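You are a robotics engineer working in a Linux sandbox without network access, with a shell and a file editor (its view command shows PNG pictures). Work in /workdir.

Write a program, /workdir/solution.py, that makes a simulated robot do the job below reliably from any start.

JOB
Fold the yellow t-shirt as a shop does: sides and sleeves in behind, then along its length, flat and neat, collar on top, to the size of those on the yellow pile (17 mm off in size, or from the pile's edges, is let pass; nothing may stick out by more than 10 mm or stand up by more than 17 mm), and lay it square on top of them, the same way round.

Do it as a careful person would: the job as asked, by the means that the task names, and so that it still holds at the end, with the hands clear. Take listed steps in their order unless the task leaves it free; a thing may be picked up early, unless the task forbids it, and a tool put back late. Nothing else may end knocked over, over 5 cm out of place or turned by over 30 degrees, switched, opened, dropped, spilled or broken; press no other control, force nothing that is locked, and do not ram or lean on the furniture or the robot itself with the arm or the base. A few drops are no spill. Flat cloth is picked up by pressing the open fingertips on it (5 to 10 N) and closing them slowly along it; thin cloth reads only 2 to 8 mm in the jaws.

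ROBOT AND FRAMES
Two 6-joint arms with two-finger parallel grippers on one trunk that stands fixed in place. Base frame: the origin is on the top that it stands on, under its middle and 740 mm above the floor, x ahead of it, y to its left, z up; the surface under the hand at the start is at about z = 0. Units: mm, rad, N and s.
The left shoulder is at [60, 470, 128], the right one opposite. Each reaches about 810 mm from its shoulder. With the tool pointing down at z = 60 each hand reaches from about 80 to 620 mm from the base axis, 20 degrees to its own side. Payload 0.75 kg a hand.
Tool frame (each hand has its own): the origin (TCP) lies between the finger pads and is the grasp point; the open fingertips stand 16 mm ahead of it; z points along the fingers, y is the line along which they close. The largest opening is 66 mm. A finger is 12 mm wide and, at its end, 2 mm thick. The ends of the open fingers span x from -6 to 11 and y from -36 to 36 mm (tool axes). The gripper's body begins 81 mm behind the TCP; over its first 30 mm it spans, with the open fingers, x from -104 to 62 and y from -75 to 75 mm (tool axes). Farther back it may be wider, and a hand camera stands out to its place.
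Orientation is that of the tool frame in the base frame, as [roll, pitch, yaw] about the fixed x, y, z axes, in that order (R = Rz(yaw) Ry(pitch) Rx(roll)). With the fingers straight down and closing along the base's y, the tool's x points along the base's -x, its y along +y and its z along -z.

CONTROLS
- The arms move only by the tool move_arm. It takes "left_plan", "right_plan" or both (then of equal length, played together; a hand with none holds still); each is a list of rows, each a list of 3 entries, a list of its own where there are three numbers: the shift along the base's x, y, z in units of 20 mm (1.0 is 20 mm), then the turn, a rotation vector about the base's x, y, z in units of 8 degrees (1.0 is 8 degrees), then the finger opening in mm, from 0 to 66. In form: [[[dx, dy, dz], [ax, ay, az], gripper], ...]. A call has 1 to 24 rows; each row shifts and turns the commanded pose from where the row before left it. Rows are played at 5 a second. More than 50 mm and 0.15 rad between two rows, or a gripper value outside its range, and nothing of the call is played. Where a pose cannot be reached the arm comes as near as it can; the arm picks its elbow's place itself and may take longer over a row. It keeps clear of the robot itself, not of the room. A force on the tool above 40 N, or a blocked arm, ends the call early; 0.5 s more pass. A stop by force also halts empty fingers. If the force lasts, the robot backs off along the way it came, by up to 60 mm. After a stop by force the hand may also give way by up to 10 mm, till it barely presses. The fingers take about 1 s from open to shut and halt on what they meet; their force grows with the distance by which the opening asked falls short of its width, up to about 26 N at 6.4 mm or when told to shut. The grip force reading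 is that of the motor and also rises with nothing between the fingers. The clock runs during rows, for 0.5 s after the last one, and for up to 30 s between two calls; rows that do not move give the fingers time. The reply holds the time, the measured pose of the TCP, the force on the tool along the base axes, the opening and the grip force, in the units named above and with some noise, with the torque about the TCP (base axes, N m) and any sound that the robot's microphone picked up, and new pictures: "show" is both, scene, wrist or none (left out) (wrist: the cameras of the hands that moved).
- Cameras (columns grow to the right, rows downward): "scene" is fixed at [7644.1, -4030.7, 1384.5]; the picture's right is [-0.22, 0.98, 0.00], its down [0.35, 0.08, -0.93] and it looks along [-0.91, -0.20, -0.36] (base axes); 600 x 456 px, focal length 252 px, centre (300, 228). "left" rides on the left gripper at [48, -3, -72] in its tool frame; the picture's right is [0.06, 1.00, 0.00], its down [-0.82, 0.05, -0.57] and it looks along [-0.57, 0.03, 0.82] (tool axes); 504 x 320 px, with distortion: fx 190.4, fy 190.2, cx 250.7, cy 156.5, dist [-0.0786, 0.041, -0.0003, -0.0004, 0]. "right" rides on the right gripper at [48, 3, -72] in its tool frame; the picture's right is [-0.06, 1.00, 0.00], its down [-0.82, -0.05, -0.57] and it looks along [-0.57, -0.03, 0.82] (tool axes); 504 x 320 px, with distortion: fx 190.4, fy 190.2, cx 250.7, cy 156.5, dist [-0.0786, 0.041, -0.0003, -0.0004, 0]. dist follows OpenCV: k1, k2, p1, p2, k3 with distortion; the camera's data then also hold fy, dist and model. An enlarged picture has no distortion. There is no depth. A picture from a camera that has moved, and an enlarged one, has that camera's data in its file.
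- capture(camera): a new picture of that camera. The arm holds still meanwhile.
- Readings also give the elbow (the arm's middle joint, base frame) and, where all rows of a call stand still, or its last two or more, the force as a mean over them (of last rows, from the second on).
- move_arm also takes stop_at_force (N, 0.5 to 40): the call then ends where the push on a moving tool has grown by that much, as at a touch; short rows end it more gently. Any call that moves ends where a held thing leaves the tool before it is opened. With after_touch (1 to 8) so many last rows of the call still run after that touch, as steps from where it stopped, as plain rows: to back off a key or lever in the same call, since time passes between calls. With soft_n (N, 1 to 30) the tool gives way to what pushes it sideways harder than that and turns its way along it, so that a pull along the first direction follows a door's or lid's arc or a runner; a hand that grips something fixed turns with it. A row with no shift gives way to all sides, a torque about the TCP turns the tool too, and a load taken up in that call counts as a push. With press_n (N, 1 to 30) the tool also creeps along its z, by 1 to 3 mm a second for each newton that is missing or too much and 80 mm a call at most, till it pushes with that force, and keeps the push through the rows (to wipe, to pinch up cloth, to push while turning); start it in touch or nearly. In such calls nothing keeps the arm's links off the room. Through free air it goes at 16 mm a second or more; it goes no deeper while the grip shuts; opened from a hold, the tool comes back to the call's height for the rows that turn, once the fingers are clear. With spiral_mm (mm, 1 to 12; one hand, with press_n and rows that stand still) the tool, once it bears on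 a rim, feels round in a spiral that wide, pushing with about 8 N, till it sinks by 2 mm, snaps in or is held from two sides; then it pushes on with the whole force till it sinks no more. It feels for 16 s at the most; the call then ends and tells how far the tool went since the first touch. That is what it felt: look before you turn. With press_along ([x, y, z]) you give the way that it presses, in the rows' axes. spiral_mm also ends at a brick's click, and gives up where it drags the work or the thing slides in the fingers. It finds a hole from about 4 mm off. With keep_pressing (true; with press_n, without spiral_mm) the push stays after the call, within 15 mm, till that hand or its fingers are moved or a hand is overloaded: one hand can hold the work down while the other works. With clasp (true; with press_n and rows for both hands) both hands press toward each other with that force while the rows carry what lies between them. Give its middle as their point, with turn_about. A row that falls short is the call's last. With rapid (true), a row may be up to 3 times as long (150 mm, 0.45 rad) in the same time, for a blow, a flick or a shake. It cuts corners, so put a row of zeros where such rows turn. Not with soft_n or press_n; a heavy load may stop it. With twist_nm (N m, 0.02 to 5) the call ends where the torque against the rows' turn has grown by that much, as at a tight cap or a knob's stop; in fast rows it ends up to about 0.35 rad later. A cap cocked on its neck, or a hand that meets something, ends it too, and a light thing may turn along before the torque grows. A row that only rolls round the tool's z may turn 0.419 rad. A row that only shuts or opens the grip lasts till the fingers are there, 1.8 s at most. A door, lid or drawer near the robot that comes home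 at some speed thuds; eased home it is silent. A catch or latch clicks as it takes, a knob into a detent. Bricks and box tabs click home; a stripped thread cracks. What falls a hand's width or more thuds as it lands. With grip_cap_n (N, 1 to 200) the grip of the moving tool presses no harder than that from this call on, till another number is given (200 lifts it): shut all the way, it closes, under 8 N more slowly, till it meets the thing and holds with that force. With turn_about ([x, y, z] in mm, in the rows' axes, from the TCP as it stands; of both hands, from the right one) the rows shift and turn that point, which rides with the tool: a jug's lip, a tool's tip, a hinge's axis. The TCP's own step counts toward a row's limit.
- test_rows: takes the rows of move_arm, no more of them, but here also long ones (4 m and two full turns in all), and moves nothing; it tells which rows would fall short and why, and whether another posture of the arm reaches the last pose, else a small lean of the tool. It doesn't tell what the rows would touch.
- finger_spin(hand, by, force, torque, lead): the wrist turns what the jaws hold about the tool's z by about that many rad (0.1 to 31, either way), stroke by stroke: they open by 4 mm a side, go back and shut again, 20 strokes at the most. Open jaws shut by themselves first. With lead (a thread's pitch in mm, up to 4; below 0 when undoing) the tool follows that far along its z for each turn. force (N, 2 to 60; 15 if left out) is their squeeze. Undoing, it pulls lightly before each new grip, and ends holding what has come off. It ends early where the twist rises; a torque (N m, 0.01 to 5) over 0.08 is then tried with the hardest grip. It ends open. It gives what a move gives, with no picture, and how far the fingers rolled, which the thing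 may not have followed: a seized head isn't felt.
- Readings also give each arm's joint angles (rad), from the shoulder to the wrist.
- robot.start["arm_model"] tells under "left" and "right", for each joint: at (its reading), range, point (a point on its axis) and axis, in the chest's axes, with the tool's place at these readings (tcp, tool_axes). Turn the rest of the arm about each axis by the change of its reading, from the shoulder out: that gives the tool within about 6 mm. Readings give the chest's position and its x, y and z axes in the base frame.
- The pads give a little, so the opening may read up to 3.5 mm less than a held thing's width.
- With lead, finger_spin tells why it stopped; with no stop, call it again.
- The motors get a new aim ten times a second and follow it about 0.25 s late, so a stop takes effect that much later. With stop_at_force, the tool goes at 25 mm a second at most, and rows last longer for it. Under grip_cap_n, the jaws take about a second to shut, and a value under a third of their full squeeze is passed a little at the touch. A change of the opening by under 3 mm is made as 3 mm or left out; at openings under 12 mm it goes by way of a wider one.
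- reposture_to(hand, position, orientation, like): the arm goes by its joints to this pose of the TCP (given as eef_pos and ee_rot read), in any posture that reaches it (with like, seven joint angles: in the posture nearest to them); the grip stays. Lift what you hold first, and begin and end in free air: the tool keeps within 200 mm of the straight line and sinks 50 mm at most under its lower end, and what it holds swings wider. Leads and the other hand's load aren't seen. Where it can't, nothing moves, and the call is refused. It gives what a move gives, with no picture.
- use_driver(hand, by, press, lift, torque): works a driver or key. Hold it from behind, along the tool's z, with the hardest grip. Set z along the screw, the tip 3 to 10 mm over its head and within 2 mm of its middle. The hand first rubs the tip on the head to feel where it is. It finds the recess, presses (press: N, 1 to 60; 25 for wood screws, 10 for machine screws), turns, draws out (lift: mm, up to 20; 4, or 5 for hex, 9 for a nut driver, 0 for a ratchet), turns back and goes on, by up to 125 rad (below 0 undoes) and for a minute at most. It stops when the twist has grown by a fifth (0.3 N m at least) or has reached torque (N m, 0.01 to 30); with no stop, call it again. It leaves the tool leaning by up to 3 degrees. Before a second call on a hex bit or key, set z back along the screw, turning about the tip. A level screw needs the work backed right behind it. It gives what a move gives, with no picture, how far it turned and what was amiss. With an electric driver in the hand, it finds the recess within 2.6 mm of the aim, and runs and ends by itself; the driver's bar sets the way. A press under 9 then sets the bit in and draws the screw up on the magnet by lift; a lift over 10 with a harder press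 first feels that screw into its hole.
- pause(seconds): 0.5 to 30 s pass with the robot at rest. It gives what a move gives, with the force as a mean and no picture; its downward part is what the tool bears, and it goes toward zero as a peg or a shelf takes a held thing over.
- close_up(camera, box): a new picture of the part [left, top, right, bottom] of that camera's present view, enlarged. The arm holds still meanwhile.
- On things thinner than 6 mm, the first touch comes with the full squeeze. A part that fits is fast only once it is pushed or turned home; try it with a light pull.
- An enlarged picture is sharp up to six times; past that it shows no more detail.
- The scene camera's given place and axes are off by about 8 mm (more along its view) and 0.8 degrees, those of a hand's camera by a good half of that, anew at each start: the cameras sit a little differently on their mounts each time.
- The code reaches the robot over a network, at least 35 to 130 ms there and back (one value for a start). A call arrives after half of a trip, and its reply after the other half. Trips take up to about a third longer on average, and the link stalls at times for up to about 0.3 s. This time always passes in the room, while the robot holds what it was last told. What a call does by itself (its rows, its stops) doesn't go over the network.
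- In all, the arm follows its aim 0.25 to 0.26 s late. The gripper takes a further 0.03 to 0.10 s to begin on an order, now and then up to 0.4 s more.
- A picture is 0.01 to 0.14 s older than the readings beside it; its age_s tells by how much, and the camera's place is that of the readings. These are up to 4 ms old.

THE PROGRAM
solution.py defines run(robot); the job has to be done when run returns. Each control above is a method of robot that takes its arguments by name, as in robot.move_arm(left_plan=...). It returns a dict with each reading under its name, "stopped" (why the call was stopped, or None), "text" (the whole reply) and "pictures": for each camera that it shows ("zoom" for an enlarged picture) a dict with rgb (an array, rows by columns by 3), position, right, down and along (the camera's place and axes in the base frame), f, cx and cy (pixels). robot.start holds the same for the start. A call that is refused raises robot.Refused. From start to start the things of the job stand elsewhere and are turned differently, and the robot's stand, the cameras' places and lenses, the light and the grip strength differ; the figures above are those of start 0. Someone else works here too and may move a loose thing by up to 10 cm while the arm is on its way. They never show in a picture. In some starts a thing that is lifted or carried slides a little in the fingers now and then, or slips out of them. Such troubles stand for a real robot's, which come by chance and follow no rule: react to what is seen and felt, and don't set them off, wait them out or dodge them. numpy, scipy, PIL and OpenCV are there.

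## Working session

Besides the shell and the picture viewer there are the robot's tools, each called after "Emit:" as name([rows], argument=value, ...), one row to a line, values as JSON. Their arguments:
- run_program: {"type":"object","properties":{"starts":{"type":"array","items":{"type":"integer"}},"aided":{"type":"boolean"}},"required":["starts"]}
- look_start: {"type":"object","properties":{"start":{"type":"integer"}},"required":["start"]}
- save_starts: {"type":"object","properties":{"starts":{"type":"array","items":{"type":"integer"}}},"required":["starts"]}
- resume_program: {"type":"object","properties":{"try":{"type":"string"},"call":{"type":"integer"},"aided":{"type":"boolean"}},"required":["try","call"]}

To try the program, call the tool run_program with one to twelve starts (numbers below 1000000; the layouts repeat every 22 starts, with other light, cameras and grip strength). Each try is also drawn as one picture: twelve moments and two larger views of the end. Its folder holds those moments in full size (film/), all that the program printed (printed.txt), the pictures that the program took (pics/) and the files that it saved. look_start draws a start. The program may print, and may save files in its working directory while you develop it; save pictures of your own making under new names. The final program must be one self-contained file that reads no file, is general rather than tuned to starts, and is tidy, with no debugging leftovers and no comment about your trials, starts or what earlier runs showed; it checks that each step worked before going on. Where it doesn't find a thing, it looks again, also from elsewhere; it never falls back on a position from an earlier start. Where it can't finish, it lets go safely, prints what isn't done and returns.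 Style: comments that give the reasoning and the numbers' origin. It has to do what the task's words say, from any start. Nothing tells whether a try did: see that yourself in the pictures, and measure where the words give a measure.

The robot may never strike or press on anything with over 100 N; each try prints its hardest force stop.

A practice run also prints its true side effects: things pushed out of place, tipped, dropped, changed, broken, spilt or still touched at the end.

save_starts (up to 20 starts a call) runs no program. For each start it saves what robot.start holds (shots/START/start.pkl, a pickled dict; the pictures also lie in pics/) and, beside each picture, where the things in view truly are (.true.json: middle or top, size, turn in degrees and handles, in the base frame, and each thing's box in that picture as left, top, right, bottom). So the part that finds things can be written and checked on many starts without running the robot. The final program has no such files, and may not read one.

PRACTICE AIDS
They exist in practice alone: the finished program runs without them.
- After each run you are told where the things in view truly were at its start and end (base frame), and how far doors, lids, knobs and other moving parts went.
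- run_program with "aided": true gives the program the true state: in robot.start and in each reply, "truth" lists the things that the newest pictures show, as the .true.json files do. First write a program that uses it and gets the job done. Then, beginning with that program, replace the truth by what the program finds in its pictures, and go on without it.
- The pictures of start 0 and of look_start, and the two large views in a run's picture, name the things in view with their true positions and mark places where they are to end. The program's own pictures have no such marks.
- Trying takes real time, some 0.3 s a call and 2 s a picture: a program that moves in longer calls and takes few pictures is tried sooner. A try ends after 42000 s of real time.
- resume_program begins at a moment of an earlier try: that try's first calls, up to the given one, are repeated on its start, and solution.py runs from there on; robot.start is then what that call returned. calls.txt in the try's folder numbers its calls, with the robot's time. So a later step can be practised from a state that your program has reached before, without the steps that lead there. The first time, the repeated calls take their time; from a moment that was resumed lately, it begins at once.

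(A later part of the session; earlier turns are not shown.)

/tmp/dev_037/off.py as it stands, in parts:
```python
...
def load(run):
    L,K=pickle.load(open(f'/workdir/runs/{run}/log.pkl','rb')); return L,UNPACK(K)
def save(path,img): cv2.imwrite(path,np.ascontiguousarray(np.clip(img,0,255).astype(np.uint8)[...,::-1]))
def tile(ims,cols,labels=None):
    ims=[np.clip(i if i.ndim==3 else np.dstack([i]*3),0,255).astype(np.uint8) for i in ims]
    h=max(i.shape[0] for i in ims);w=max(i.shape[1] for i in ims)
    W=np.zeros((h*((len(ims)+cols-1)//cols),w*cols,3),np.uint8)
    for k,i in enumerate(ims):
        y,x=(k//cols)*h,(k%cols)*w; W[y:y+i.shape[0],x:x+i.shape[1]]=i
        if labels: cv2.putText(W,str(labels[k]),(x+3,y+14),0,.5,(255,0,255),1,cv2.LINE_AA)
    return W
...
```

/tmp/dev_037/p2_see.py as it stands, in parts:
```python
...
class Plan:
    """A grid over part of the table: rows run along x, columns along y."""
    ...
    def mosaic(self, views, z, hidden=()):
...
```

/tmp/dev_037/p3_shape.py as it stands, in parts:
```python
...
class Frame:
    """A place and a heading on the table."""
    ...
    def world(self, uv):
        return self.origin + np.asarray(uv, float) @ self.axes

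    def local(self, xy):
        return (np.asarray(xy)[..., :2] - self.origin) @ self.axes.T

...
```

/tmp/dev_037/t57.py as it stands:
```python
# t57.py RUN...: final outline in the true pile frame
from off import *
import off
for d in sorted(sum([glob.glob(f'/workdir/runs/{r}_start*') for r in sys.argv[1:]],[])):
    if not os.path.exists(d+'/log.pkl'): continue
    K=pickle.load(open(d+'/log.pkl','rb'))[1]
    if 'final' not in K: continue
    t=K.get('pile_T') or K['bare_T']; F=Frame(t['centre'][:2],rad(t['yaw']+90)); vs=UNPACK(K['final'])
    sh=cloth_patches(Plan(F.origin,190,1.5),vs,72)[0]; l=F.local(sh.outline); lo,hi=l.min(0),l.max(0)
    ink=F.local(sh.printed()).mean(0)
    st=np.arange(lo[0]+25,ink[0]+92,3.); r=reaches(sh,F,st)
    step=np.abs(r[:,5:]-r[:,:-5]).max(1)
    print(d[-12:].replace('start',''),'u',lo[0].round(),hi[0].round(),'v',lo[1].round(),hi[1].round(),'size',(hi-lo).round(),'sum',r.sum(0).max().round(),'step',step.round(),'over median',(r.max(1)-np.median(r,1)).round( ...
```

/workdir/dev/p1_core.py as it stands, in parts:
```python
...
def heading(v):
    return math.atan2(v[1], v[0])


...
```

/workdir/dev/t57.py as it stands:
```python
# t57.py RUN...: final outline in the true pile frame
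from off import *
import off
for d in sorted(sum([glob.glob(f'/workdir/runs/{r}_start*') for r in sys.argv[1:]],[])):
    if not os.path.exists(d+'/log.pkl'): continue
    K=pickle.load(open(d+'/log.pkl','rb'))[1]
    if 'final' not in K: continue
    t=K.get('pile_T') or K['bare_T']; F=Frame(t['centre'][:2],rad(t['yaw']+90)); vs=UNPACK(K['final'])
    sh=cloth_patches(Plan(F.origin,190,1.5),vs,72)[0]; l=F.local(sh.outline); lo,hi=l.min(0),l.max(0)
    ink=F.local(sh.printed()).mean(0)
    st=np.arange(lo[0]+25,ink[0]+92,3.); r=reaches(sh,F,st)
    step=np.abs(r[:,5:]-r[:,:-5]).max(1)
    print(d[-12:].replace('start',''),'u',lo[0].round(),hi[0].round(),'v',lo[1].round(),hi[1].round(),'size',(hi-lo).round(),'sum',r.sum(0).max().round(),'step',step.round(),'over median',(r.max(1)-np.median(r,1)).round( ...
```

Emit:
run_program(starts=[375,376,377,378,382,384,385,387,389,393,394,395], aided=true)

```text
start 375: the program ran to its end; ended at 366 s after 416 calls; force stops 0; side effects: none; picture: runs/038_start375/film.png
truly, at the start (base frame, mm): yellow t-shirt middle [175.0, 46.0, 24.0], its own corners (two of the hem, then the upper outer ends) [[181.0, 76.0, 1.0], [161.0, 61.0, 1.0], [177.0, -8.0, 1.0], [108.0, 93.0, 7.0]], the middle of its top edge [231.0, 22.0, 10.0], 23% lying open; tape roll middle [490.0, -533.0, 24.0], turned -94.0 degrees; card box middle [721.0, -528.0, 18.0], turned 94.0 degrees; forme leaflet middle [491.0, -825.0, 133.0], turned -4.0 degrees
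truly, at the end (base frame, mm): yellow t-shirt middle [193.0, -210.0, 75.0], its own corners (two of the hem, then the upper outer ends) [[289.0, -171.0, 64.0], [242.0, -278.0, 65.0], [237.0, -291.0, 82.0], [213.0, -231.0, 79.0]], the middle of its top edge [317.0, -231.0, 56.0], 31% lying open; folded yellow t-shirt middle [197.0, -209.0, 52.0], turned -109.0 degrees; folded yellow t-shirt middle [194.0, -212.0, 31.0], turned -108.0 degrees; folded yellow t-shirt middle [198.0, -218.0, 10.0], turned -111.0 degrees
The shirt is folded and lies on the pile.

start 376: the program ran to its end; ended at 358 s after 341 calls; force stops 0; side effects: none; picture: runs/038_start376/film.png
truly, at the start (base frame, mm): tape roll middle [543.0, -297.0, 24.0], turned -76.0 degrees; forme leaflet middle [634.0, -574.0, 133.0], turned 14.0 degrees; folded yellow t-shirt middle [255.0, -171.0, 52.0], turned -82.0 degrees; folded yellow t-shirt middle [255.0, -176.0, 31.0], turned -81.0 degrees; folded yellow t-shirt middle [262.0, -182.0, 10.0], turned -84.0 degrees; wood type e block middle [489.0, -815.0, 12.0], turned 14.0 degrees; flower ornament middle [425.0, -831.0, 12.0], turned 14.0 degrees; wood type f block middle [361.0, -848.0, 12.0], turned 14.0 degrees
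truly, at the end (base frame, mm): yellow t-shirt middle [246.0, -172.0, 75.0], its own corners (two of the hem, then the upper outer ends) [[327.0, -116.0, 67.0], [326.0, -202.0, 65.0], [323.0, -224.0, 86.0], [284.0, -125.0, 74.0]], the middle of its top edge [357.0, -149.0, 64.0], 27% lying open; folded yellow t-shirt middle [255.0, -171.0, 52.0], turned -82.0 degrees; folded yellow t-shirt middle [255.0, -176.0, 31.0], turned -81.0 degrees; folded yellow t-shirt middle [262.0, -182.0, 10.0], turned -84.0 degrees
The shirt is folded and lies on the pile.

start 377: the program ran to its end; ended at 395 s after 433 calls; force stops 0; side effects: none; picture: runs/038_start377/film.png
truly, at the start (base frame, mm): tape roll middle [561.0, -355.0, 24.0], turned -83.0 degrees; forme leaflet middle [617.0, -641.0, 133.0], turned 7.0 degrees; folded yellow t-shirt middle [175.0, -168.0, 52.0], turned -98.0 degrees; folded yellow t-shirt middle [173.0, -173.0, 31.0], turned -97.0 degrees; folded yellow t-shirt middle [178.0, -177.0, 10.0], turned -100.0 degrees; wood type e block middle [443.0, -862.0, 12.0], turned 7.0 degrees; flower ornament middle [378.0, -871.0, 12.0], turned 7.0 degrees
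truly, at the end (base frame, mm): yellow t-shirt middle [165.0, -168.0, 74.0], its own corners (two of the hem, then the upper outer ends) [[261.0, -152.0, 69.0], [244.0, -241.0, 71.0], [211.0, -149.0, 76.0], [190.0, -189.0, 77.0]], the middle of its top edge [280.0, -179.0, 64.0], 29% lying open; folded yellow t-shirt middle [175.0, -168.0, 52.0], turned -98.0 degrees; folded yellow t-shirt middle [173.0, -173.0, 31.0], turned -97.0 degrees; folded yellow t-shirt middle [178.0, -177.0, 10.0], turned -100.0 degrees
The shirt is folded and lies on the pile.

start 378: the program ran to its end; ended at 1049 s after 1074 calls; force stops 0; side effects: none; picture: runs/038_start378/film.png
truly, at the start (base frame, mm): yellow t-shirt middle [45.0, 149.0, 24.0], its own corners (two of the hem, then the upper outer ends) [[23.0, 170.0, 1.0], [25.0, 145.0, 1.0], [90.0, 119.0, 1.0], [-32.0, 120.0, 7.0]], the middle of its top edge [97.0, 181.0, 10.0], 23% lying open; tape roll middle [534.0, -348.0, 24.0], turned -77.0 degrees; forme leaflet middle [617.0, -627.0, 133.0], turned 13.0 degrees; folded yellow t-shirt middle [222.0, -191.0, 52.0], turned -67.0 degrees; folded yellow t-shirt middle [221.0, -186.0, 31.0], turned -66.0 degrees; folded yellow t-shirt middle [229.0, -189.0, 10.0], turned -69.0 degrees; wood type e block middle [466.0, -864.0, 12.0], turned 13.0 degrees; card box middle [754.0, -278.0, 18.0], turned 111.0 degrees
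truly, at the end (base frame, mm): yellow t-shirt middle [387.0, 182.0, 5.0], its own corners (two of the hem, then the upper outer ends) [[520.0, -13.0, 2.0], [226.0, -24.0, 6.0], [179.0, 314.0, 2.0], [503.0, 250.0, 9.0]], the middle of its top edge [432.0, 367.0, 6.0], 85% lying open; folded yellow t-shirt middle [223.0, -190.0, 52.0], turned -67.0 degrees; folded yellow t-shirt middle [221.0, -186.0, 31.0], turned -66.0 degrees; folded yellow t-shirt middle [229.0, -189.0, 10.0], turned -69.0 degrees
Beginning again: the folded shirt has a bit that sticks out by 14 mm.
Beginning again: the folded shirt is 19 mm off in size.
crash

start 382: the program ran to its end; ended at 387 s after 387 calls; force stops 0; side effects: none; picture: runs/038_start382/film.png
truly, at the start (base frame, mm): yellow t-shirt middle [176.0, 233.0, 24.0], its own corners (two of the hem, then the upper outer ends) [[183.0, 263.0, 1.0], [162.0, 249.0, 1.0], [173.0, 179.0, 1.0], [112.0, 285.0, 7.0]], the middle of its top edge [229.0, 205.0, 10.0], 24% lying open; tape roll middle [467.0, -464.0, 24.0], turned -94.0 degrees; forme leaflet middle [465.0, -756.0, 133.0], turned -4.0 degrees; folded yellow t-shirt middle [239.0, -199.0, 52.0], turned -126.0 degrees; card box middle [698.0, -461.0, 18.0], turned 94.0 degrees; folded yellow t-shirt middle [236.0, -194.0, 31.0], turned -125.0 degrees; folded yellow t-shirt middle [237.0, -202.0, 10.0], turned -128.0 degrees
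truly, at the end (base frame, mm): yellow t-shirt middle [231.0, -194.0, 74.0], its own corners (two of the hem, then the upper outer ends) [[326.0, -223.0, 73.0], [265.0, -281.0, 67.0], [274.0, -264.0, 68.0], [228.0, -215.0, 68.0]], the middle of its top edge [335.0, -255.0, 64.0], 30% lying open; folded yellow t-shirt middle [239.0, -199.0, 52.0], turned -126.0 degrees; folded yellow t-shirt middle [236.0, -194.0, 31.0], turned -125.0 degrees; folded yellow t-shirt middle [237.0, -202.0, 10.0], turned -128.0 degrees
The shirt is folded and lies on the pile.

start 384: the program ran to its end; ended at 850 s after 888 calls; force stops 0; side effects: none; picture: runs/038_start384/film.png
truly, at the start (base frame, mm): yellow t-shirt middle [124.0, 121.0, 24.0], its own corners (two of the hem, then the upper outer ends) [[115.0, 150.0, 1.0], [104.0, 128.0, 1.0], [150.0, 73.0, 1.0], [42.0, 133.0, 7.0]], the middle of its top edge [184.0, 124.0, 10.0], 23% lying open; tape roll middle [567.0, -378.0, 24.0], turned -77.0 degrees; forme leaflet middle [654.0, -656.0, 133.0], turned 13.0 degrees; folded yellow t-shirt middle [201.0, -210.0, 52.0], turned -96.0 degrees; card box middle [555.0, 658.0, 18.0], turned 98.0 degrees
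truly, at the end (base frame, mm): yellow t-shirt middle [191.0, -211.0, 74.0], its own corners (two of the hem, then the upper outer ends) [[284.0, -198.0, 76.0], [266.0, -262.0, 69.0], [231.0, -176.0, 78.0], [194.0, -244.0, 72.0]], the middle of its top edge [307.0, -221.0, 64.0], 29% lying open; folded yellow t-shirt middle [201.0, -210.0, 52.0], turned -96.0 degrees; folded yellow t-shirt middle [198.0, -212.0, 31.0], turned -95.0 degrees; folded yellow t-shirt middle [203.0, -216.0, 10.0], turned -97.0 degrees
Beginning again: the shirt has folded up untidily or to the wrong size, 227 by 179 mm.
The shirt is folded and lies on the pile.

start 385: the program ran to its end; ended at 752 s after 706 calls; force stops 0; side effects: none; picture: runs/038_start385/film.png
truly, at the start (base frame, mm): yellow t-shirt middle [139.0, 141.0, 24.0], its own corners (two of the hem, then the upper outer ends) [[124.0, 168.0, 1.0], [118.0, 143.0, 1.0], [173.0, 99.0, 1.0], [56.0, 137.0, 7.0]], the middle of its top edge [197.0, 156.0, 10.0], 23% lying open; tape roll middle [547.0, -458.0, 24.0], turned -84.0 degrees; folded yellow t-shirt middle [165.0, -272.0, 52.0], turned -102.0 degrees; forme leaflet middle [596.0, -746.0, 133.0], turned 6.0 degrees; card box middle [774.0, -415.0, 18.0], turned 104.0 degrees
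truly, at the end (base frame, mm): yellow t-shirt middle [151.0, -268.0, 74.0], its own corners (two of the hem, then the upper outer ends) [[245.0, -252.0, 75.0], [230.0, -344.0, 78.0], [167.0, -260.0, 77.0], [195.0, -223.0, 77.0]], the middle of its top edge [261.0, -298.0, 66.0], 29% lying open; folded yellow t-shirt middle [165.0, -272.0, 52.0], turned -102.0 degrees; folded yellow t-shirt middle [162.0, -274.0, 31.0], turned -101.0 degrees; folded yellow t-shirt middle [167.0, -279.0, 10.0], turned -104.0 degrees
Beginning again: the folded shirt has a bit that sticks out by 13 mm.
The shirt is folded and lies on the pile.

start 387: the program ran to its end; ended at 316 s after 313 calls; force stops 0; side effects: none; picture: runs/038_start387/film.png
truly, at the start (base frame, mm): yellow t-shirt middle [195.0, 89.0, 24.0], its own corners (two of the hem, then the upper outer ends) [[177.0, 113.0, 1.0], [174.0, 88.0, 1.0], [235.0, 52.0, 1.0], [114.0, 73.0, 7.0]], the middle of its top edge [251.0, 112.0, 10.0], 24% lying open; tape roll middle [531.0, -497.0, 24.0], turned -90.0 degrees; folded yellow t-shirt middle [229.0, -265.0, 52.0], turned -118.0 degrees; folded yellow t-shirt middle [225.0, -260.0, 31.0], turned -117.0 degrees; folded yellow t-shirt middle [228.0, -268.0, 10.0], turned -120.0 degrees; forme leaflet middle [552.0, -788.0, 133.0], turned 0.0 degrees; card box middle [761.0, -476.0, 18.0], turned 98.0 degrees
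truly, at the end (base frame, mm): yellow t-shirt middle [220.0, -264.0, 74.0], its own corners (two of the hem, then the upper outer ends) [[310.0, -269.0, 67.0], [259.0, -330.0, 75.0], [245.0, -318.0, 75.0], [235.0, -339.0, 73.0]], the middle of its top edge [330.0, -314.0, 64.0], 28% lying open; folded yellow t-shirt middle [229.0, -265.0, 52.0], turned -118.0 degrees; folded yellow t-shirt middle [225.0, -260.0, 31.0], turned -117.0 degrees; folded yellow t-shirt middle [228.0, -268.0, 10.0], turned -120.0 degrees
The shirt is folded and lies on the pile.

start 389: the program ran to its end; ended at 1024 s after 860 calls; force stops 0; side effects: none; picture: runs/038_start389/film.png
truly, at the start (base frame, mm): tape roll middle [381.0, -480.0, 24.0], turned -94.0 degrees; card box middle [611.0, -476.0, 18.0], turned 94.0 degrees; forme leaflet middle [380.0, -772.0, 133.0], turned -4.0 degrees
truly, at the end (base frame, mm): yellow t-shirt middle [249.0, 133.0, 8.0], its own corners (two of the hem, then the upper outer ends) [[402.0, 154.0, 1.0], [370.0, -90.0, 2.0], [206.0, -32.0, 8.0], [218.0, 325.0, 1.0]], the middle of its top edge [237.0, 201.0, 12.0], 64% lying open; folded yellow t-shirt middle [40.0, -209.0, 52.0], turned -66.0 degrees; folded yellow t-shirt middle [38.0, -213.0, 31.0], turned -65.0 degrees; folded yellow t-shirt middle [46.0, -216.0, 10.0], turned -68.0 degrees
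Beginning again: the folded shirt has a bit that sticks out by 13 mm.
Beginning again: the folded shirt is 23 mm off in size.
crash

start 393: the program ran to its end; ended at 358 s after 359 calls; force stops 0; side effects: none; picture: runs/038_start393/film.png
truly, at the start (base frame, mm): yellow t-shirt middle [195.0, 70.0, 24.0], its own corners (two of the hem, then the upper outer ends) [[201.0, 100.0, 1.0], [181.0, 84.0, 1.0], [196.0, 15.0, 1.0], [128.0, 117.0, 7.0]], the middle of its top edge [251.0, 45.0, 10.0], 23% lying open; tape roll middle [452.0, -570.0, 24.0], turned -98.0 degrees; card box middle [682.0, -581.0, 18.0], turned 90.0 degrees; forme leaflet middle [433.0, -862.0, 133.0], turned -8.0 degrees
truly, at the end (base frame, mm): yellow t-shirt middle [119.0, -231.0, 75.0], its own corners (two of the hem, then the upper outer ends) [[204.0, -180.0, 73.0], [193.0, -281.0, 68.0], [191.0, -287.0, 86.0], [165.0, -275.0, 75.0]], the middle of its top edge [237.0, -209.0, 61.0], 29% lying open; folded yellow t-shirt middle [123.0, -232.0, 52.0], turned -87.0 degrees; folded yellow t-shirt middle [123.0, -227.0, 31.0], turned -86.0 degrees; folded yellow t-shirt middle [130.0, -233.0, 10.0], turned -88.0 degrees
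The shirt is folded and lies on the pile.

start 394: the program ran to its end; ended at 1015 s after 1053 calls; force stops 0; side effects: none; picture: runs/038_start394/film.png
truly, at the start (base frame, mm): yellow t-shirt middle [118.0, 148.0, 24.0], its own corners (two of the hem, then the upper outer ends) [[119.0, 178.0, 1.0], [101.0, 160.0, 1.0], [127.0, 94.0, 1.0], [45.0, 186.0, 7.0]], the middle of its top edge [176.0, 131.0, 10.0], 23% lying open; tape roll middle [445.0, -468.0, 24.0], turned -96.0 degrees; forme leaflet middle [433.0, -760.0, 133.0], turned -6.0 degrees; card box middle [676.0, -473.0, 18.0], turned 92.0 degrees; folded yellow t-shirt middle [252.0, -115.0, 52.0], turned -123.0 degrees; folded yellow t-shirt middle [251.0, -118.0, 10.0], turned -125.0 degrees
truly, at the end (base frame, mm): yellow t-shirt middle [310.0, 223.0, 5.0], its own corners (two of the hem, then the upper outer ends) [[555.0, 316.0, 6.0], [464.0, 39.0, 5.0], [142.0, 18.0, 2.0], [274.0, 485.0, 5.0]], the middle of its top edge [227.0, 229.0, 2.0], 84% lying open; folded yellow t-shirt middle [252.0, -115.0, 52.0], turned -123.0 degrees; folded yellow t-shirt middle [249.0, -110.0, 31.0], turned -122.0 degrees
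Beginning again: the folded shirt is 27 mm off in size.
crash

start 395: the program ran to its end; ended at 867 s after 982 calls; force stops 0; side effects: none; picture: runs/038_start395/film.png
truly, at the start (base frame, mm): tape roll middle [323.0, -461.0, 24.0], turned -98.0 degrees; card box middle [554.0, -473.0, 18.0], turned 90.0 degrees; forme leaflet middle [302.0, -752.0, 133.0], turned -8.0 degrees
truly, at the end (base frame, mm): yellow t-shirt middle [-20.0, -247.0, 74.0], its own corners (two of the hem, then the upper outer ends) [[42.0, -183.0, 68.0], [74.0, -268.0, 65.0], [37.0, -203.0, 76.0], [-14.0, -260.0, 75.0]], the middle of its top edge [95.0, -210.0, 63.0], 30% lying open; folded yellow t-shirt middle [-15.0, -245.0, 52.0], turned -76.0 degrees; folded yellow t-shirt middle [-17.0, -249.0, 31.0], turned -75.0 degrees; folded yellow t-shirt middle [-9.0, -251.0, 10.0], turned -77.0 degrees
Beginning again: the folded shirt has a bit that sticks out by 13 mm.
The shirt is folded and lies on the pile.
```

```bash
cd /workdir/dev; python3 t48.py 038 | cut -c1-200; python3 t57.py 038; cat t51.py; cat t46.py
```

```text
== 375 L1  hhsssmmmmlsp
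 len e-3 e-4 L5.5 e-1 e-6 R4.2 [3.4, 4.2] 223 [233 201 ] [3 6 ] [199 195 189 187 184 ]
 sta e-1 e0 L8.4 e2 e-4 R8 [8, 6.7]
 laid  top 38 [[-102 87] [-106 -77] [110 101] [108 -92]] n [120.  20.]
 lies [-111.  120.] [90 96 97 99] [ 86  93  96 100] [ 5. 11.] [ 2. -1.] [235. 198.] 4
 laid  top 31 [[-100 89] [-108 -79] [112 101] [107 -93]] n [121.  18.]
 lies [-118.  116.] [89 95 96 98] [ 93  97  98 101] [1. 8.] [-1. -2.] [238. 198.] 4
== 376 L2  hhssslssp
 len e3 e1 L5.9 e-4 e0 R3.9 [3, 3.6] 214 [224 183 ] [2 2 ] [170 179 174 174 176 ]
 sta e5 e2 L7.2 e9 e2 R7.4 [6.9, 7.2]
 laid  top 37 [[-88 90] [-111 -81] [116 51] [88 -103]] n [107. -11.]
 lies [-112.  106.] [93 82 82 84] [ 85  95 103 109] [-12.  -7.] [  3. -24.] [223. 191.] 8
 shi
 lies tug right [52. 71.] [-9. 20.] 0.3 R6.6
 laid  top 40 [[-100 94] [-111 -78] [108 76] [88 -89]] n [103.  11.]
 lies [-115.  103.] [95 94 98 96] [80 87 92 94] [-17.   7.] [ 7. -0.] [222. 193.] 4
 laid  top 32 [[-103 93] [-113 -79] [108 73] [87 -92]] n [104.   8.]
 lies [-116.  104.] [95 93 95 93] [81 90 94 97] [-18.   5.] [ 6. -3.] [224. 193.] 4
== 377 L3  hhsssmmmmmmlsp
 len e0 e-3 L2.6 e2 e-4 R6.1 [2.6, 3.5] 219 [229 191 ] [2 5 ] [186 185 182 179 180 ]
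 sta e1 e4 L7.4 e9 e4 R8.6 [7, 8]
 laid  top 34 [[-100 87] [-109 -82] [99 94] [88 -103]] n [104.   7.]
 lies [-115.  105.] [89 91 95 95] [ 88  90  97 107] [-17.   9.] [ 2. -5.] [224. 200.] 5
 laid  top 32 [[-103 87] [-111 -83] [100 92] [87 -105]] n [106.   4.]
 lies [-118.  105.] [90 91 95 95] [ 89  92  98 108] [-17.   7.] [ 1. -6.] [227. 200.] 4
== 378 L4  hhsssmmmmmmlssspuhhhhsssmmlsspuhhhh
 len e2 e0 L5.6 e2 e-4 R4.6 [3.6, 2.6] 217 [227 200 ] [5 3 ] [187 190 194 194 200 ]
 sta e0 e3 L8.2 e11 e1 R8.2 [7.3, 7.9]
 laid  top 42 [[-90 92] [-93 -102] [91 92] [115 -70]] n [115.  16.]
 lies [-102.  120.] [ 96 100  97  96] [101  98 109  96] [5. 2.] [-1. -3.] [226. 204.] 13
 shi
 lies tug right [-102.   -1.] [-11.   0.] 0.3 R3.6
 shi
 lies tug right [-102.   -1.] [-11.   0.] 0.3 R5.9
 laid  top 43 [[-92 89] [-97 -100] [94 86] [111 -72]] n [113.  14.]
 lies [-107.  116.] [92 97 95 94] [ 99  98 109 100] [-4.  2.] [-2. -5.] [227. 203.] 14
 laid  top 31 [[-93 91] [-98 -101] [93 88] [113 -73]] n [114.  12.]
 lies [-107.  117.] [94 97 97 95] [100  98 111  95] [-2.  0.] [-2. -5.] [228. 208.] 14
 TROUBLE the folded shirt has a bit that sticks out by 14 mm R3 R5 R2 L4.3 R5 e3 L2.6 e7 e1 L4.6 e1 L4.3
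 len e4 e2 L5 e2 e0 R4 [3, 3.6] 215 [225 191 ] [4 2 ] [184 180 184 185 190 ]
 sta e1 e3 L6.9 e11 e3 R7.9 [6.6, 7.3]
 laid  top 38 [[-92 86] [-107 -98] [101 76] [96 -94]] n [101. -13.]
 lies [-110.  105.] [91 87 89 86] [ 96 100 105 114] [-14.  -6.] [ -1. -20.] [219. 197.] 8
 shi
 lies tug right [52. 75.] [-7. 18.] 0.2 R5
 laid  top 39 [[-102 86] [-105 -97] [88 97] [77 -103]] n [101.   8.]
 lies [-110.  105.] [ 96  96 104 102] [ 96 100 104 113] [-15.   4.] [-0. -4.] [219. 211.] 5
 laid  top 32 [[-104 85] [-108 -98] [89 96] [78 -105]] n [101.   5.]
 lies [-112.  106.] [ 95  95 101 100] [ 97 100 104 111] [-16.   2.] [-1. -4.] [222. 208.] 3
 TROUBLE the folded shirt is 19 mm off in size R3.6 R2 R0 R2
 CRASH Traceback (most recent call last):
== 382 L8  hhhhssslsp
 len e2 e-1 L6.4 e-2 e-5 R3.2 [6, 3.2] 219 [229 186 ] [2 1 ] [179 180 180 175 172 ]
 sta e-1 e1 L8 e11 e4 R7.6 [7.2, 7.2]
 laid  top 36 [[-95 93] [-107 -82] [92 98] [107 -81]] n [109.  14.]
 lies [-110.  108.] [91 93 96 97] [88 94 97 97] [-14.   3.] [ 1. -1.] [222. 193.] 7
 laid  top 30 [[-99 92] [-110 -81] [92 98] [108 -84]] n [111.  11.]
 lies [-112.  108.] [93 93 95 97] [88 94 96 96] [-13.   1.] [ 1. -1.] [225. 194.] 7
== 384 L10  hhhhsssmmmmmmluhhhsssmmmmlsp
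 len e2 e0 L3.8 e2 e1 R6.7 [3.5, 6.1] 217 [227 179 ] [ 2 10 ] [176 173 168 165 166 ]
 TROUBLE the shirt has folded up untidily or to the wrong size, 227 by 179 mm L2.9 R4.2 R5.4 R3.8 e2 L3.5 e-1 e-4 L3.5 e3 L3.8
 len e1 e2 L3.8 e2 e-3 R6.1 [3.8, 4.2] 213 [223 200 ] [5 3 ] [181 184 191 193 198 ]
 sta e4 e2 L7 e3 e5 R7.4 [7, 7]
 laid  top 35 [[-97 97] [-105 -89] [98 87] [99 -86]] n [104.   2.]
 lies [-111.  107.] [101  99  98  92] [ 93  95 100 102] [-18.  -4.] [ 5. -6.] [223. 198.] 3
 laid  top 32 [[-98 96] [-109 -91] [99 86] [92 -97]] n [107.   0.]
 lies [-113.  109.] [101 101  99  92] [ 93  96 100 104] [-20.  -5.] [ 5. -6.] [225. 200.] 3
== 385 L11  hhsssmllspuhhhsssmlsp
 len e4 e-5 R1.6
 len e0 e0 R6.2 e12 e-3 L5.3 [2.3, 4.1] 218 [228 201 ] [11 2 ] [182 188 199 187 182 ]
 sta e2 e5 L9 e3 e-4 R7.4 [7.8, 6.4]
 laid  top 39 [[-105 87] [-103 -88] [126 61] [93 -107]] n [117. -16.]
 lies [-119.  118.] [ 93  98 104  86] [ 94  95 101 108] [ 0. -8.] [ 3. -7.] [241. 203.] 11
 laid  top 32 [[-106 86] [-103 -90] [126 63] [93 -108]] n [118. -17.]
 lies [-118.  119.] [ 90  99 102  86] [ 95  96 104 108] [  3. -12.] [ 1. -8.] [241. 204.] 13
 TROUBLE the folded shirt has a bit that sticks out by 13 mm R3.2 R3 L6 L2.5 e1 L2.3 e2 e0 L3.2 e1 L2.3
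 len e2 e0 L6 e4 e-3 R6 [3.9, 5.8] 221 [231 192 ] [3 4 ] [170 179 182 185 188 ]
 sta e3 e2 L8.1 e2 e2 R6.4 [7.1, 6.2]
 laid  top 36 [[-102 91] [-115 -91] [103 74] [89 -91]] n [98. -5.]
 lies [-117.  103.] [96 89 90 89] [ 96  94  95 100] [-18.   3.] [-0. -6.] [224. 194.] 5
 laid  top 31 [[-105 89] [-114 -92] [104 73] [89 -92]] n [99. -5.]
 lies [-118.  104.] [93 91 90 86] [97 95 96 98] [-17.  -0.] [-1. -5.] [226. 190.] 3
== 387 L13  hhssslsp
 len e-1 e-3 L2.8 e1 e-3 R7.8 [2.8, 6.3] 223 [233 183 ] [8 5 ] [180 178 168 163 158 ]
 sta e1 e2 L7.1 e8 e2 R7.8 [7.1, 7.4]
 laid  top 36 [[-103 82] [-109 -74] [101 90] [104 -94]] n [110.   2.]
 lies [-115.  109.] [82 82 87 91] [78 84 89 98] [-10.   5.] [ 2. -6.] [228. 189.] 5
 laid  top 30 [[-102 84] [-113 -76] [100 92] [105 -95]] n [112.   4.]
 lies [-117.  111.] [81 82 87 90] [ 79  86  92 101] [-10.   3.] [  3. -15.] [231. 191.] 5
== 389 L15  hhsssmlspuhhhhssslssssssspssssspuhh
 len e3 e-3 L4.8 e4 e-4 R5 [2.4, 4.6] 215 [225 196 ] [1 2 ] [179 189 191 187 185 ]
 sta e1 e1 L7 e12 e-1 R7.2 [6.7, 7]
 laid  top 39 [[-99 83] [-104 -91] [98 93] [111 -75]] n [113.  12.]
 lies [-104.  112.] [100  98 102 106] [ 96 101 101 100] [-3. 10.] [-0.  2.] [220. 204.] 14
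 laid  top 34 [[-101 82] [-105 -91] [97 96] [111 -79]] n [115.  10.]
 lies [-107.  111.] [ 97  96 101 104] [ 95 101 103 102] [-4.  6.] [-1. -0.] [222. 204.] 13
 TROUBLE the folded shirt has a bit that sticks out by 13 mm R3.1 R3.4 L2.9 R2.4 R4.3 e0 R4.3 e2 e1 L2.9 e5 L5
 len e2 e-3 L6.2 e1 e-3 R3.6 [4.8, 3.6] 214 [224 196 ] [8 9 ] [196 190 177 177 172 ]
 sta e3 e1 L6.7 e10 e5 R7.7 [6.5, 7.4]
 laid  top 38 [[-96 95] [-112 -78] [94 86] [73 -110]] n [99.  9.]
 lies [-114.  104.] [96 95 94 92] [ 85 100 111 116] [-19.   8.] [  4. -16.] [222. 204.] 16
 shi
 lies tug right [52. 92.] [-5. 13.] 0.6 R4.6
 shi
 lies tug right [26. 92.] [-5. 13.] 0.6 R5.5
 laid  top 36 [[-103 95] [-100 -87] [85 101] [73 -110]] n [101.  24.]
 lies [-116.  103.] [101 102 101 103] [ 85 101 110 116] [-20.  15.] [  7. -11.] [224. 213.] 20
 shi
 lies tug right [ 52. 103.] [-3.  9.] 0.6 R4.6
 shi
 lies tug right [ 26. 103.] [-3.  9.] 0.6 R4.8
 laid  top 37 [[-104 96] [-100 -87] [105 85] [73 -111]] n [99. 29.]
 lies [-117.  103.] [102 104  99 100] [ 87 101 111 116] [-21.  17.] [  8. -14.] [223. 211.] 19
 shi
 lies tug right [ 52. 100.] [-3. 10.] 0.6 R4.1
 shi
 lies tug right [ 26. 100.] [-3. 10.] 0.6 R4.6
 laid  top 32 [[-106 96] [-101 -87] [103 86] [73 -111]] n [99. 29.]
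 lies [-118.  102.] [101 102  97  97] [ 85 102 111 117] [-23.  15.] [  7. -16.] [224. 210.] 9
 laid  top 32 [[-106 96] [-101 -87] [103 86] [73 -111]] n [99. 29.]
 lies [-117.  102.] [100 102  97  97] [ 85 101 111 117] [-23.  15.] [  7. -16.] [224. 210.] 9
 shi
 lies tug right [52. 96.] [-3. 13.] 0.6 R5
 laid  top 34 [[-107 96] [-100 -86] [102 91] [73 -111]] n [97. 36.]
 lies [-118.  101.] [100 105 102 101] [ 86 101 111 117] [-25.  19.] [  8. -12.] [223. 213.] 9
 shi
 lies tug right [ 52. 101.] [-1.  9.] 0.6 R4.1
 shi
 lies tug right [ 26. 101.] [-1.  9.] 0.6 R6.2
 laid  top 35 [[-107 96] [-100 -86] [101 92] [73 -111]] n [98. 38.]
 lies [-118.  101.] [100 104 103 104] [ 86 101 111 117] [-25.  19.] [  7. -11.] [223. 215.] 9
 shi
 lies tug right [ 52. 104.] [-0.  9.] 0.6 R4.1
 shi
 lies tug right [ 26. 104.] [-0.  9.] 0.6 R4.8
 laid  top 31 [[-109 96] [-112 -76] [101 91] [73 -111]] n [98. 35.]
 lies [-119.  101.] [ 98 103  98 100] [ 86 103 112 118] [-26.  16.] [  6. -14.] [224. 212.] 10
 TROUBLE the folded shirt is 23 mm off in size R1.9 L2.9
 CRASH Traceback (most recent call last):
== 393 L19  hhsssmlssp
 len e5 e-2 L5.8 e5 e-13 R2.5 [5, 2.5] 219 [229 187 ] [3 3 ] [183 182 179 179 178 ]
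 sta e3 e-2 L6.8 e0 e-8 R8 [6.5, 7.8]
 laid  top 37 [[-101 101] [-101 -76] [115 94] [112 -69]] n [115.  29.]
 lies [-107.  119.] [ 95 102 105 103] [76 78 82 82] [ 4. 19.] [11. 13.] [230. 186.] 4
 shi
 lies tug right [ 52. -79.] [ -9. -13.] 0.7 R6
 laid  top 36 [[-100 100] [-104 -80] [108 90] [104 -82]] n [114.  17.]
 lies [-106.  119.] [88 88 91 93] [88 92 96 98] [4. 2.] [-0. -4.] [228. 192.] 6
 laid  top 33 [[-101 99] [-105 -81] [102 97] [105 -82]] n [115.  17.]
 lies [-110.  115.] [88 87 89 90] [ 88  94  97 100] [ 0. -0.] [-0. -9.] [230. 190.] 4
== 394 L20  hhhhhhhsssmmmlspuhhhhhhhfhhh
 len e4 e1 L3.5 e4 e-3 R6.1 [3.4, 3.2] 210 [220 199 ] [7 3 ] [187 187 189 195 ]
 sta e3 e0 L7.5 e4 e-2 R7.4 [7, 7]
 laid  top 37 [[-86 104] [-97 -90] [105 93] [99 -95]] n [107.   5.]
 lies [-103.  110.] [102  99 103 102] [100 101 111 117] [-9. -2.] [ 2. -8.] [216. 213.] 4
 laid  top 31 [[-89 103] [-99 -90] [100 99] [99 -98]] n [110.   1.]
 lies [-103.  112.] [105  99 103 105] [ 99  98 110 116] [-10.  -2.] [ 4. -7.] [219. 216.] 4
 TROUBLE the folded shirt is 27 mm off in size R3.2 R2.9 R0 R5.7 R0 R2.1 R4.5 R2.9 L2.9 R3.8 R2.3
 CRASH Traceback (most recent call last):
== 395 L21  hhhsssmmmmmlspuhhhhsssmlsssp
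 len e0 e-2 L6.8 e0 e-3 R6.8 [3.6, 5.6] 214 [224 187 ] [3 2 ] [182 182 178 174 174 ]
 sta e0 e3 L7.2 e6 e0 R7.6 [6.8, 7.2]
 laid  top 34 [[-99 85] [-106 -80] [98 76] [93 -97]] n [104. -10.]
 lies [-111.  104.] [91 93 97 96] [ 82  88  95 100] [-13.  -1.] [ 4. -2.] [219. 196.] 10
 laid  top 33 [[-100 84] [-108 -80] [101 76] [94 -99]] n [107. -13.]
 lies [-112.  105.] [89 93 97 96] [ 84  89  96 102] [-12.  -4.] [ 3. -2.] [222. 197.] 13
 TROUBLE the folded shirt has a bit that sticks out by 13 mm R2.8 R3.6 R1.6 R3.2 R2.4 e1 L2.4 e2 e-6 L2.8 e1 L2.4
 len e5 e0 L6 e1 e-3 R5.6 [3.2, 4.8] 222 [232 193 ] [1 2 ] [177 188 186 184 185 ]
 sta e-1 e0 L8 e2 e-1 R7.2 [7.2, 7.2]
 laid  top 34 [[-90 90] [-107 -85] [121 77] [99 -101]] n [118.  -3.]
 lies [-107.  115.] [96 95 92 90] [ 87  94 105 110] [-2. -5.] [  7. -14.] [226. 197.] 4
 shi
 lies tug right [52. 86.] [-9. 11.] 0.8 R6.8
 laid  top 35 [[-92 94] [-104 -82] [113 95] [104 -88]] n [114.  13.]
 lies [-105.  113.] [107 105 106 106] [83 87 95 97] [-2.  4.] [12.  3.] [222. 201.] 3
 shi
 lies tug right [-62. -84.] [ -2. -11.] 1.3 R7.6
 laid  top 35 [[-96 90] [-103 -93] [111 87] [104 -91]] n [114.   9.]
 lies [-110.  113.] [98 97 99 98] [ 93  95 103 104] [-9. -5.] [ 3. -4.] [227. 201.] 3
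 laid  top 32 [[-96 90] [-105 -93] [111 87] [106 -93]] n [115.   7.]
 lies [-111.  113.] [95 93 96 96] [ 91  96 104 104] [-8. -8.] [ 1. -5.] [228. 201.] 3
038_375 u -127.0 113.0 v -100.0 99.0 size [240. 198.] sum 198.0 step [3. 2.] over median [2. 3.] ink [-3.  9.] top 31.0
038_376 u -116.0 115.0 v -97.0 96.0 size [231. 193.] sum 192.0 step [4. 4.] over median [2. 4.] ink [-15.   4.] top 32.0
038_377 u -117.0 116.0 v -108.0 95.0 size [233. 203.] sum 200.0 step [2. 4.] over median [ 3. 10.] ink [-12.   5.] top 32.0
038_378 u -117.0 110.0 v -107.0 102.0 size [228. 209.] sum 208.0 step [3. 2.] over median [3. 7.] ink [-20.   2.] top 32.0
038_382 u -115.0 117.0 v -94.0 99.0 size [232. 194.] sum 193.0 step [2. 6.] over median [2. 2.] ink [-11.   3.] top 30.0
038_384 u -112.0 119.0 v -101.0 103.0 size [231. 204.] sum 200.0 step [3. 2.] over median [3. 4.] ink [-17.  -4.] top 32.0
038_385 u -121.0 111.0 v -100.0 94.0 size [232. 193.] sum 191.0 step [3. 3.] over median [4. 2.] ink [-19.  -1.] top 31.0
038_387 u -122.0 113.0 v -99.0 92.0 size [236. 191.] sum 191.0 step [3. 5.] over median [ 6. 12.] ink [-14.   5.] top 30.0
038_389 u -128.0 108.0 v -106.0 107.0 size [236. 213.] sum 211.0 step [3. 9.] over median [2. 6.] ink [-32.  21.] top 31.0
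038_393 u -112.0 115.0 v -91.0 99.0 size [226. 190.] sum 190.0 step [4. 4.] over median [3. 3.] ink [2. 8.] top 33.0
038_394 u -109.0 115.0 v -112.0 104.0 size [224. 216.] sum 216.0 step [3. 4.] over median [2. 7.] ink [-13.  -2.] top 31.0
038_395 u -111.0 121.0 v -103.0 99.0 size [232. 202.] sum 202.0 step [2. 2.] over median [4. 2.] ink [-5. -8.] top 32.0
# t51.py RUN s:key,... cols : overlook views in the pile's true frame
import off
from off import *
R=sys.argv[1]; ims=[];lab=[]
for a in sys.argv[2].split(','):
    s,key=a.split(':'); L,K=load(f'{R}_start{s}' if '_' not in s else s)
    if key not in K: continue
    T=K[key+'_T']; t=K.get('bare_T') or K['pile_T']; F=Frame(t['centre'][:2],rad(t['yaw']+90))
    P=Plan((0,0),np.array([160,140]),1.); P.xy=F.world(P.xy); z=54 if key=='bare' else 74
    m=P.mosaic(K[key][-3:],z)[0]; g=m[...,:2].mean(2); m=m*(1+1.0*(g-cv2.GaussianBlur(g,(0,0),16))/np.maximum(g,30))[...,None]
    im=np.ascontiguousarray(np.clip(m*.95,0,255).astype(np.uint8)[::-1,::-1]); q=lambda p:(int(round(140-p[1])),int(round(160-p[0])))
    for p in [(a*114.5,b*94.5) for a in np.linspace(-1,1,13) for b in np.linspace(-1,1,11) if max(abs(a),abs(b))==1]: cv2.circle(im,q(p),1,(0,140,0),-1)
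    if key!='bare':
        for p in F.local(np.array(T['corners']+[T['neck']])): cv2.circle(im,q(p),2,(0,0,255),-1)
    else:
        e=Pile(K[key],F.origin,100,62); print(s,F.local(e.origin),round(math.degrees(e.angle-F.angle),1),off._OUT[-1][20:])
    ims.append(im); lab.append(a)
save('/tmp/a.png',tile(ims,int(sys.argv[3]),lab))
# t46.py RUN s,...: first strip, last strip, packet indices for t40
from off import *
R=sys.argv[1]; out=[[],[],[],[]]
for s in sys.argv[2].split(','):
    st=[l.split()[2] for l in open(f'/workdir/runs/{R}_start{s}/log.txt') if l.startswith('seen')]
    last=lambda *n: max([i for i,x in enumerate(st) if x in n],default=None)
    for o,i in zip(out,(last('hang'),last('side'),last('side','smooth'),last('length'))):
        if i is not None: o.append(f'{s}:{i}')
print(','.join(out['flat side strip packet'.split().index(sys.argv[3])]))
```

```bash
cd /workdir/dev; python3 t51.py 038 375:final,376:final,377:final,378:lie2,378:final,382:final,384:final,385:lie1,385:final,387:final,389:lie1,389:lie2,393:final,394:final,395:lie1,395:final 6; cat t40.py
```

```text
# t40.py RUN s[:a:b],s... [cols] [cell]: the 'seen' list as plan pictures
from off import *
R=sys.argv[1]; ims=[];lab=[]; cols=int(sys.argv[3]) if len(sys.argv)>3 else 8; cell=float(sys.argv[4]) if len(sys.argv)>4 else 2.5
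def enh(m,k=1.0,s=16):
    g=m[...,:2].mean(2); return m*(1+k*(g-cv2.GaussianBlur(g,(0,0),s))/np.maximum(g,30))[...,None]
for a in sys.argv[2].split(','):
    s,*r=a.split(':'); L,K=load(f'{R}_start{s}'); S=list(enumerate(K['seen']))
    if len(r)==2: S=S[int(r[0] or 0):int(r[1] or 999)]
    elif len(r)==1: S=[S[int(i)] for i in r[0].split('+')]
    for i,e in S:
        o=e['outline']; c=(o.max(0)+o.min(0))/2
        P=Plan(c,np.array([285,255]) if cell>1.2 else np.array([255,190]) if cell>.9 else np.array([160,150]),cell)
        im=marks(grid(enh(P.mosaic(e['views'],e['z'])[0],1,20/cell)*.95,P,200),P,e['T'])
        for p in o[::2]: cv2.circle(im,px(P,p),0,(0,120,0))
        ims.append(im); lab.append(f"{s}.{i} {e['stage'].replace('hang heap=','')} c{e['call']}")
    if '-r' in sys.argv:
        while len(ims)%cols: ims.append(np.zeros((2,2,3))); lab.append('')
save('/tmp/a.png',tile(ims,cols,lab))
```

View /tmp/a.png

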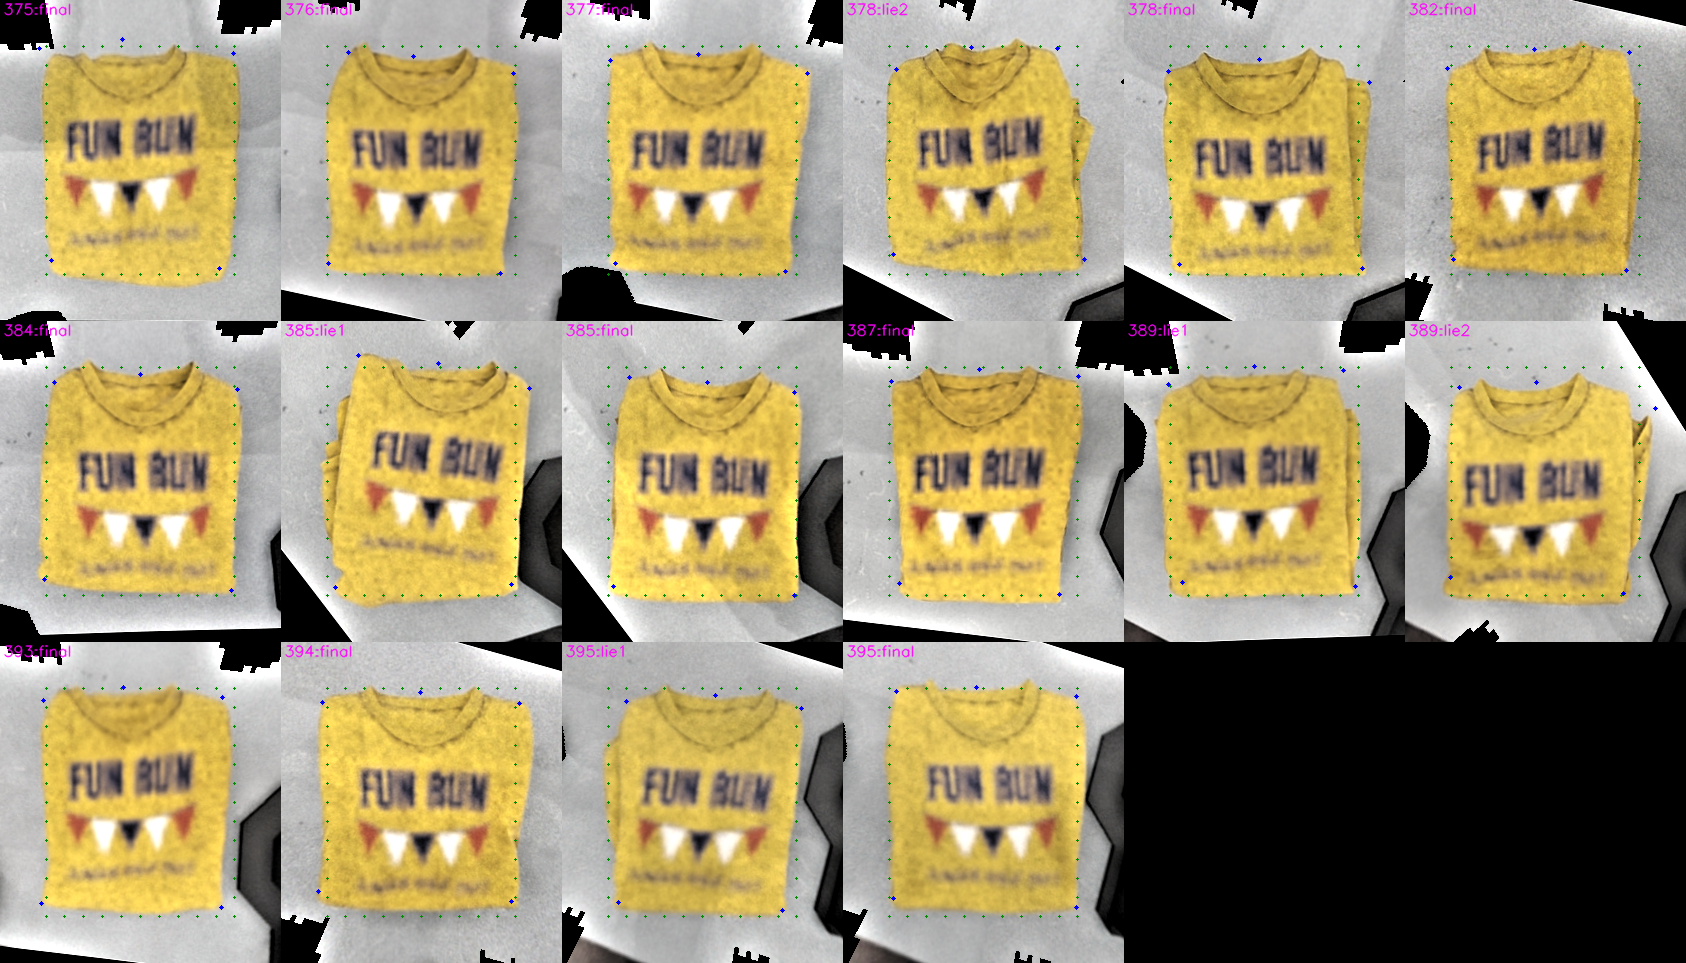

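```bash
cd /workdir/dev; cat > t58.py <<'EOF'
# t58.py RUN s:round,... cols : first strip, last strip, packet, laid for each round, upright in the cloth's frame
from off import *
R=sys.argv[1]; ims=[];lab=[]
def enh(m,k=1.2,s=14):
    g=m[...,:2].mean(2); return m*(1+k*(g-cv2.GaussianBlur(g,(0,0),s))/np.maximum(g,30))[...,None]
for a in sys.argv[2].split(','):
    s,r=(a+':0').split(':')[:2]; L,K=load(f'{R}_start{s}'); S=K['seen']; st=[e['stage'].split()[0] for e in S]
    pk=[i for i,x in enumerate(st) if x=='length' and (i+1==len(st) or st[i+1]!='length')][int(r)]
    last=max(i for i in range(pk) if st[i] in('side','smooth')); first=max(i for i in range(pk) if st[i]=='side')
    o=S[last]['outline']; c=o.mean(0); ax=np.linalg.svd(o-c)[2][0]; ax*=np.sign(ax@(c-np.array(S[last]['T']['neck'][:2])))
    F=Frame(c,heading(ax)); F=Frame(F.world((F.local(o)[:,0].min(),0)),F.angle)
    for i in (first,last,pk):
        P=Plan((215,0),np.array([235,125]),1.35); P.xy=F.world(P.xy)
        im=np.ascontiguousarray(np.clip(enh(P.mosaic(S[i]['views'],S[i]['z'])[0])*.95,0,255).astype(np.uint8))
        for u in range(0,441,20):
            for v in(-94.5,94.5): cv2.circle(im,(int((v+125)/1.35),int((u+20)/1.35)),1,(0,130,0),-1)
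        ims.append(im); lab.append(f'{s}.{i} {st[i]}')
save('/tmp/a.png',tile(ims,int(sys.argv[3]),lab))
EOF
python3 t58.py 038 378:0,378:1,385:0,389:0,389:1,394:0,395:0,384:0,387:0 9
```

```text
(no output)
```

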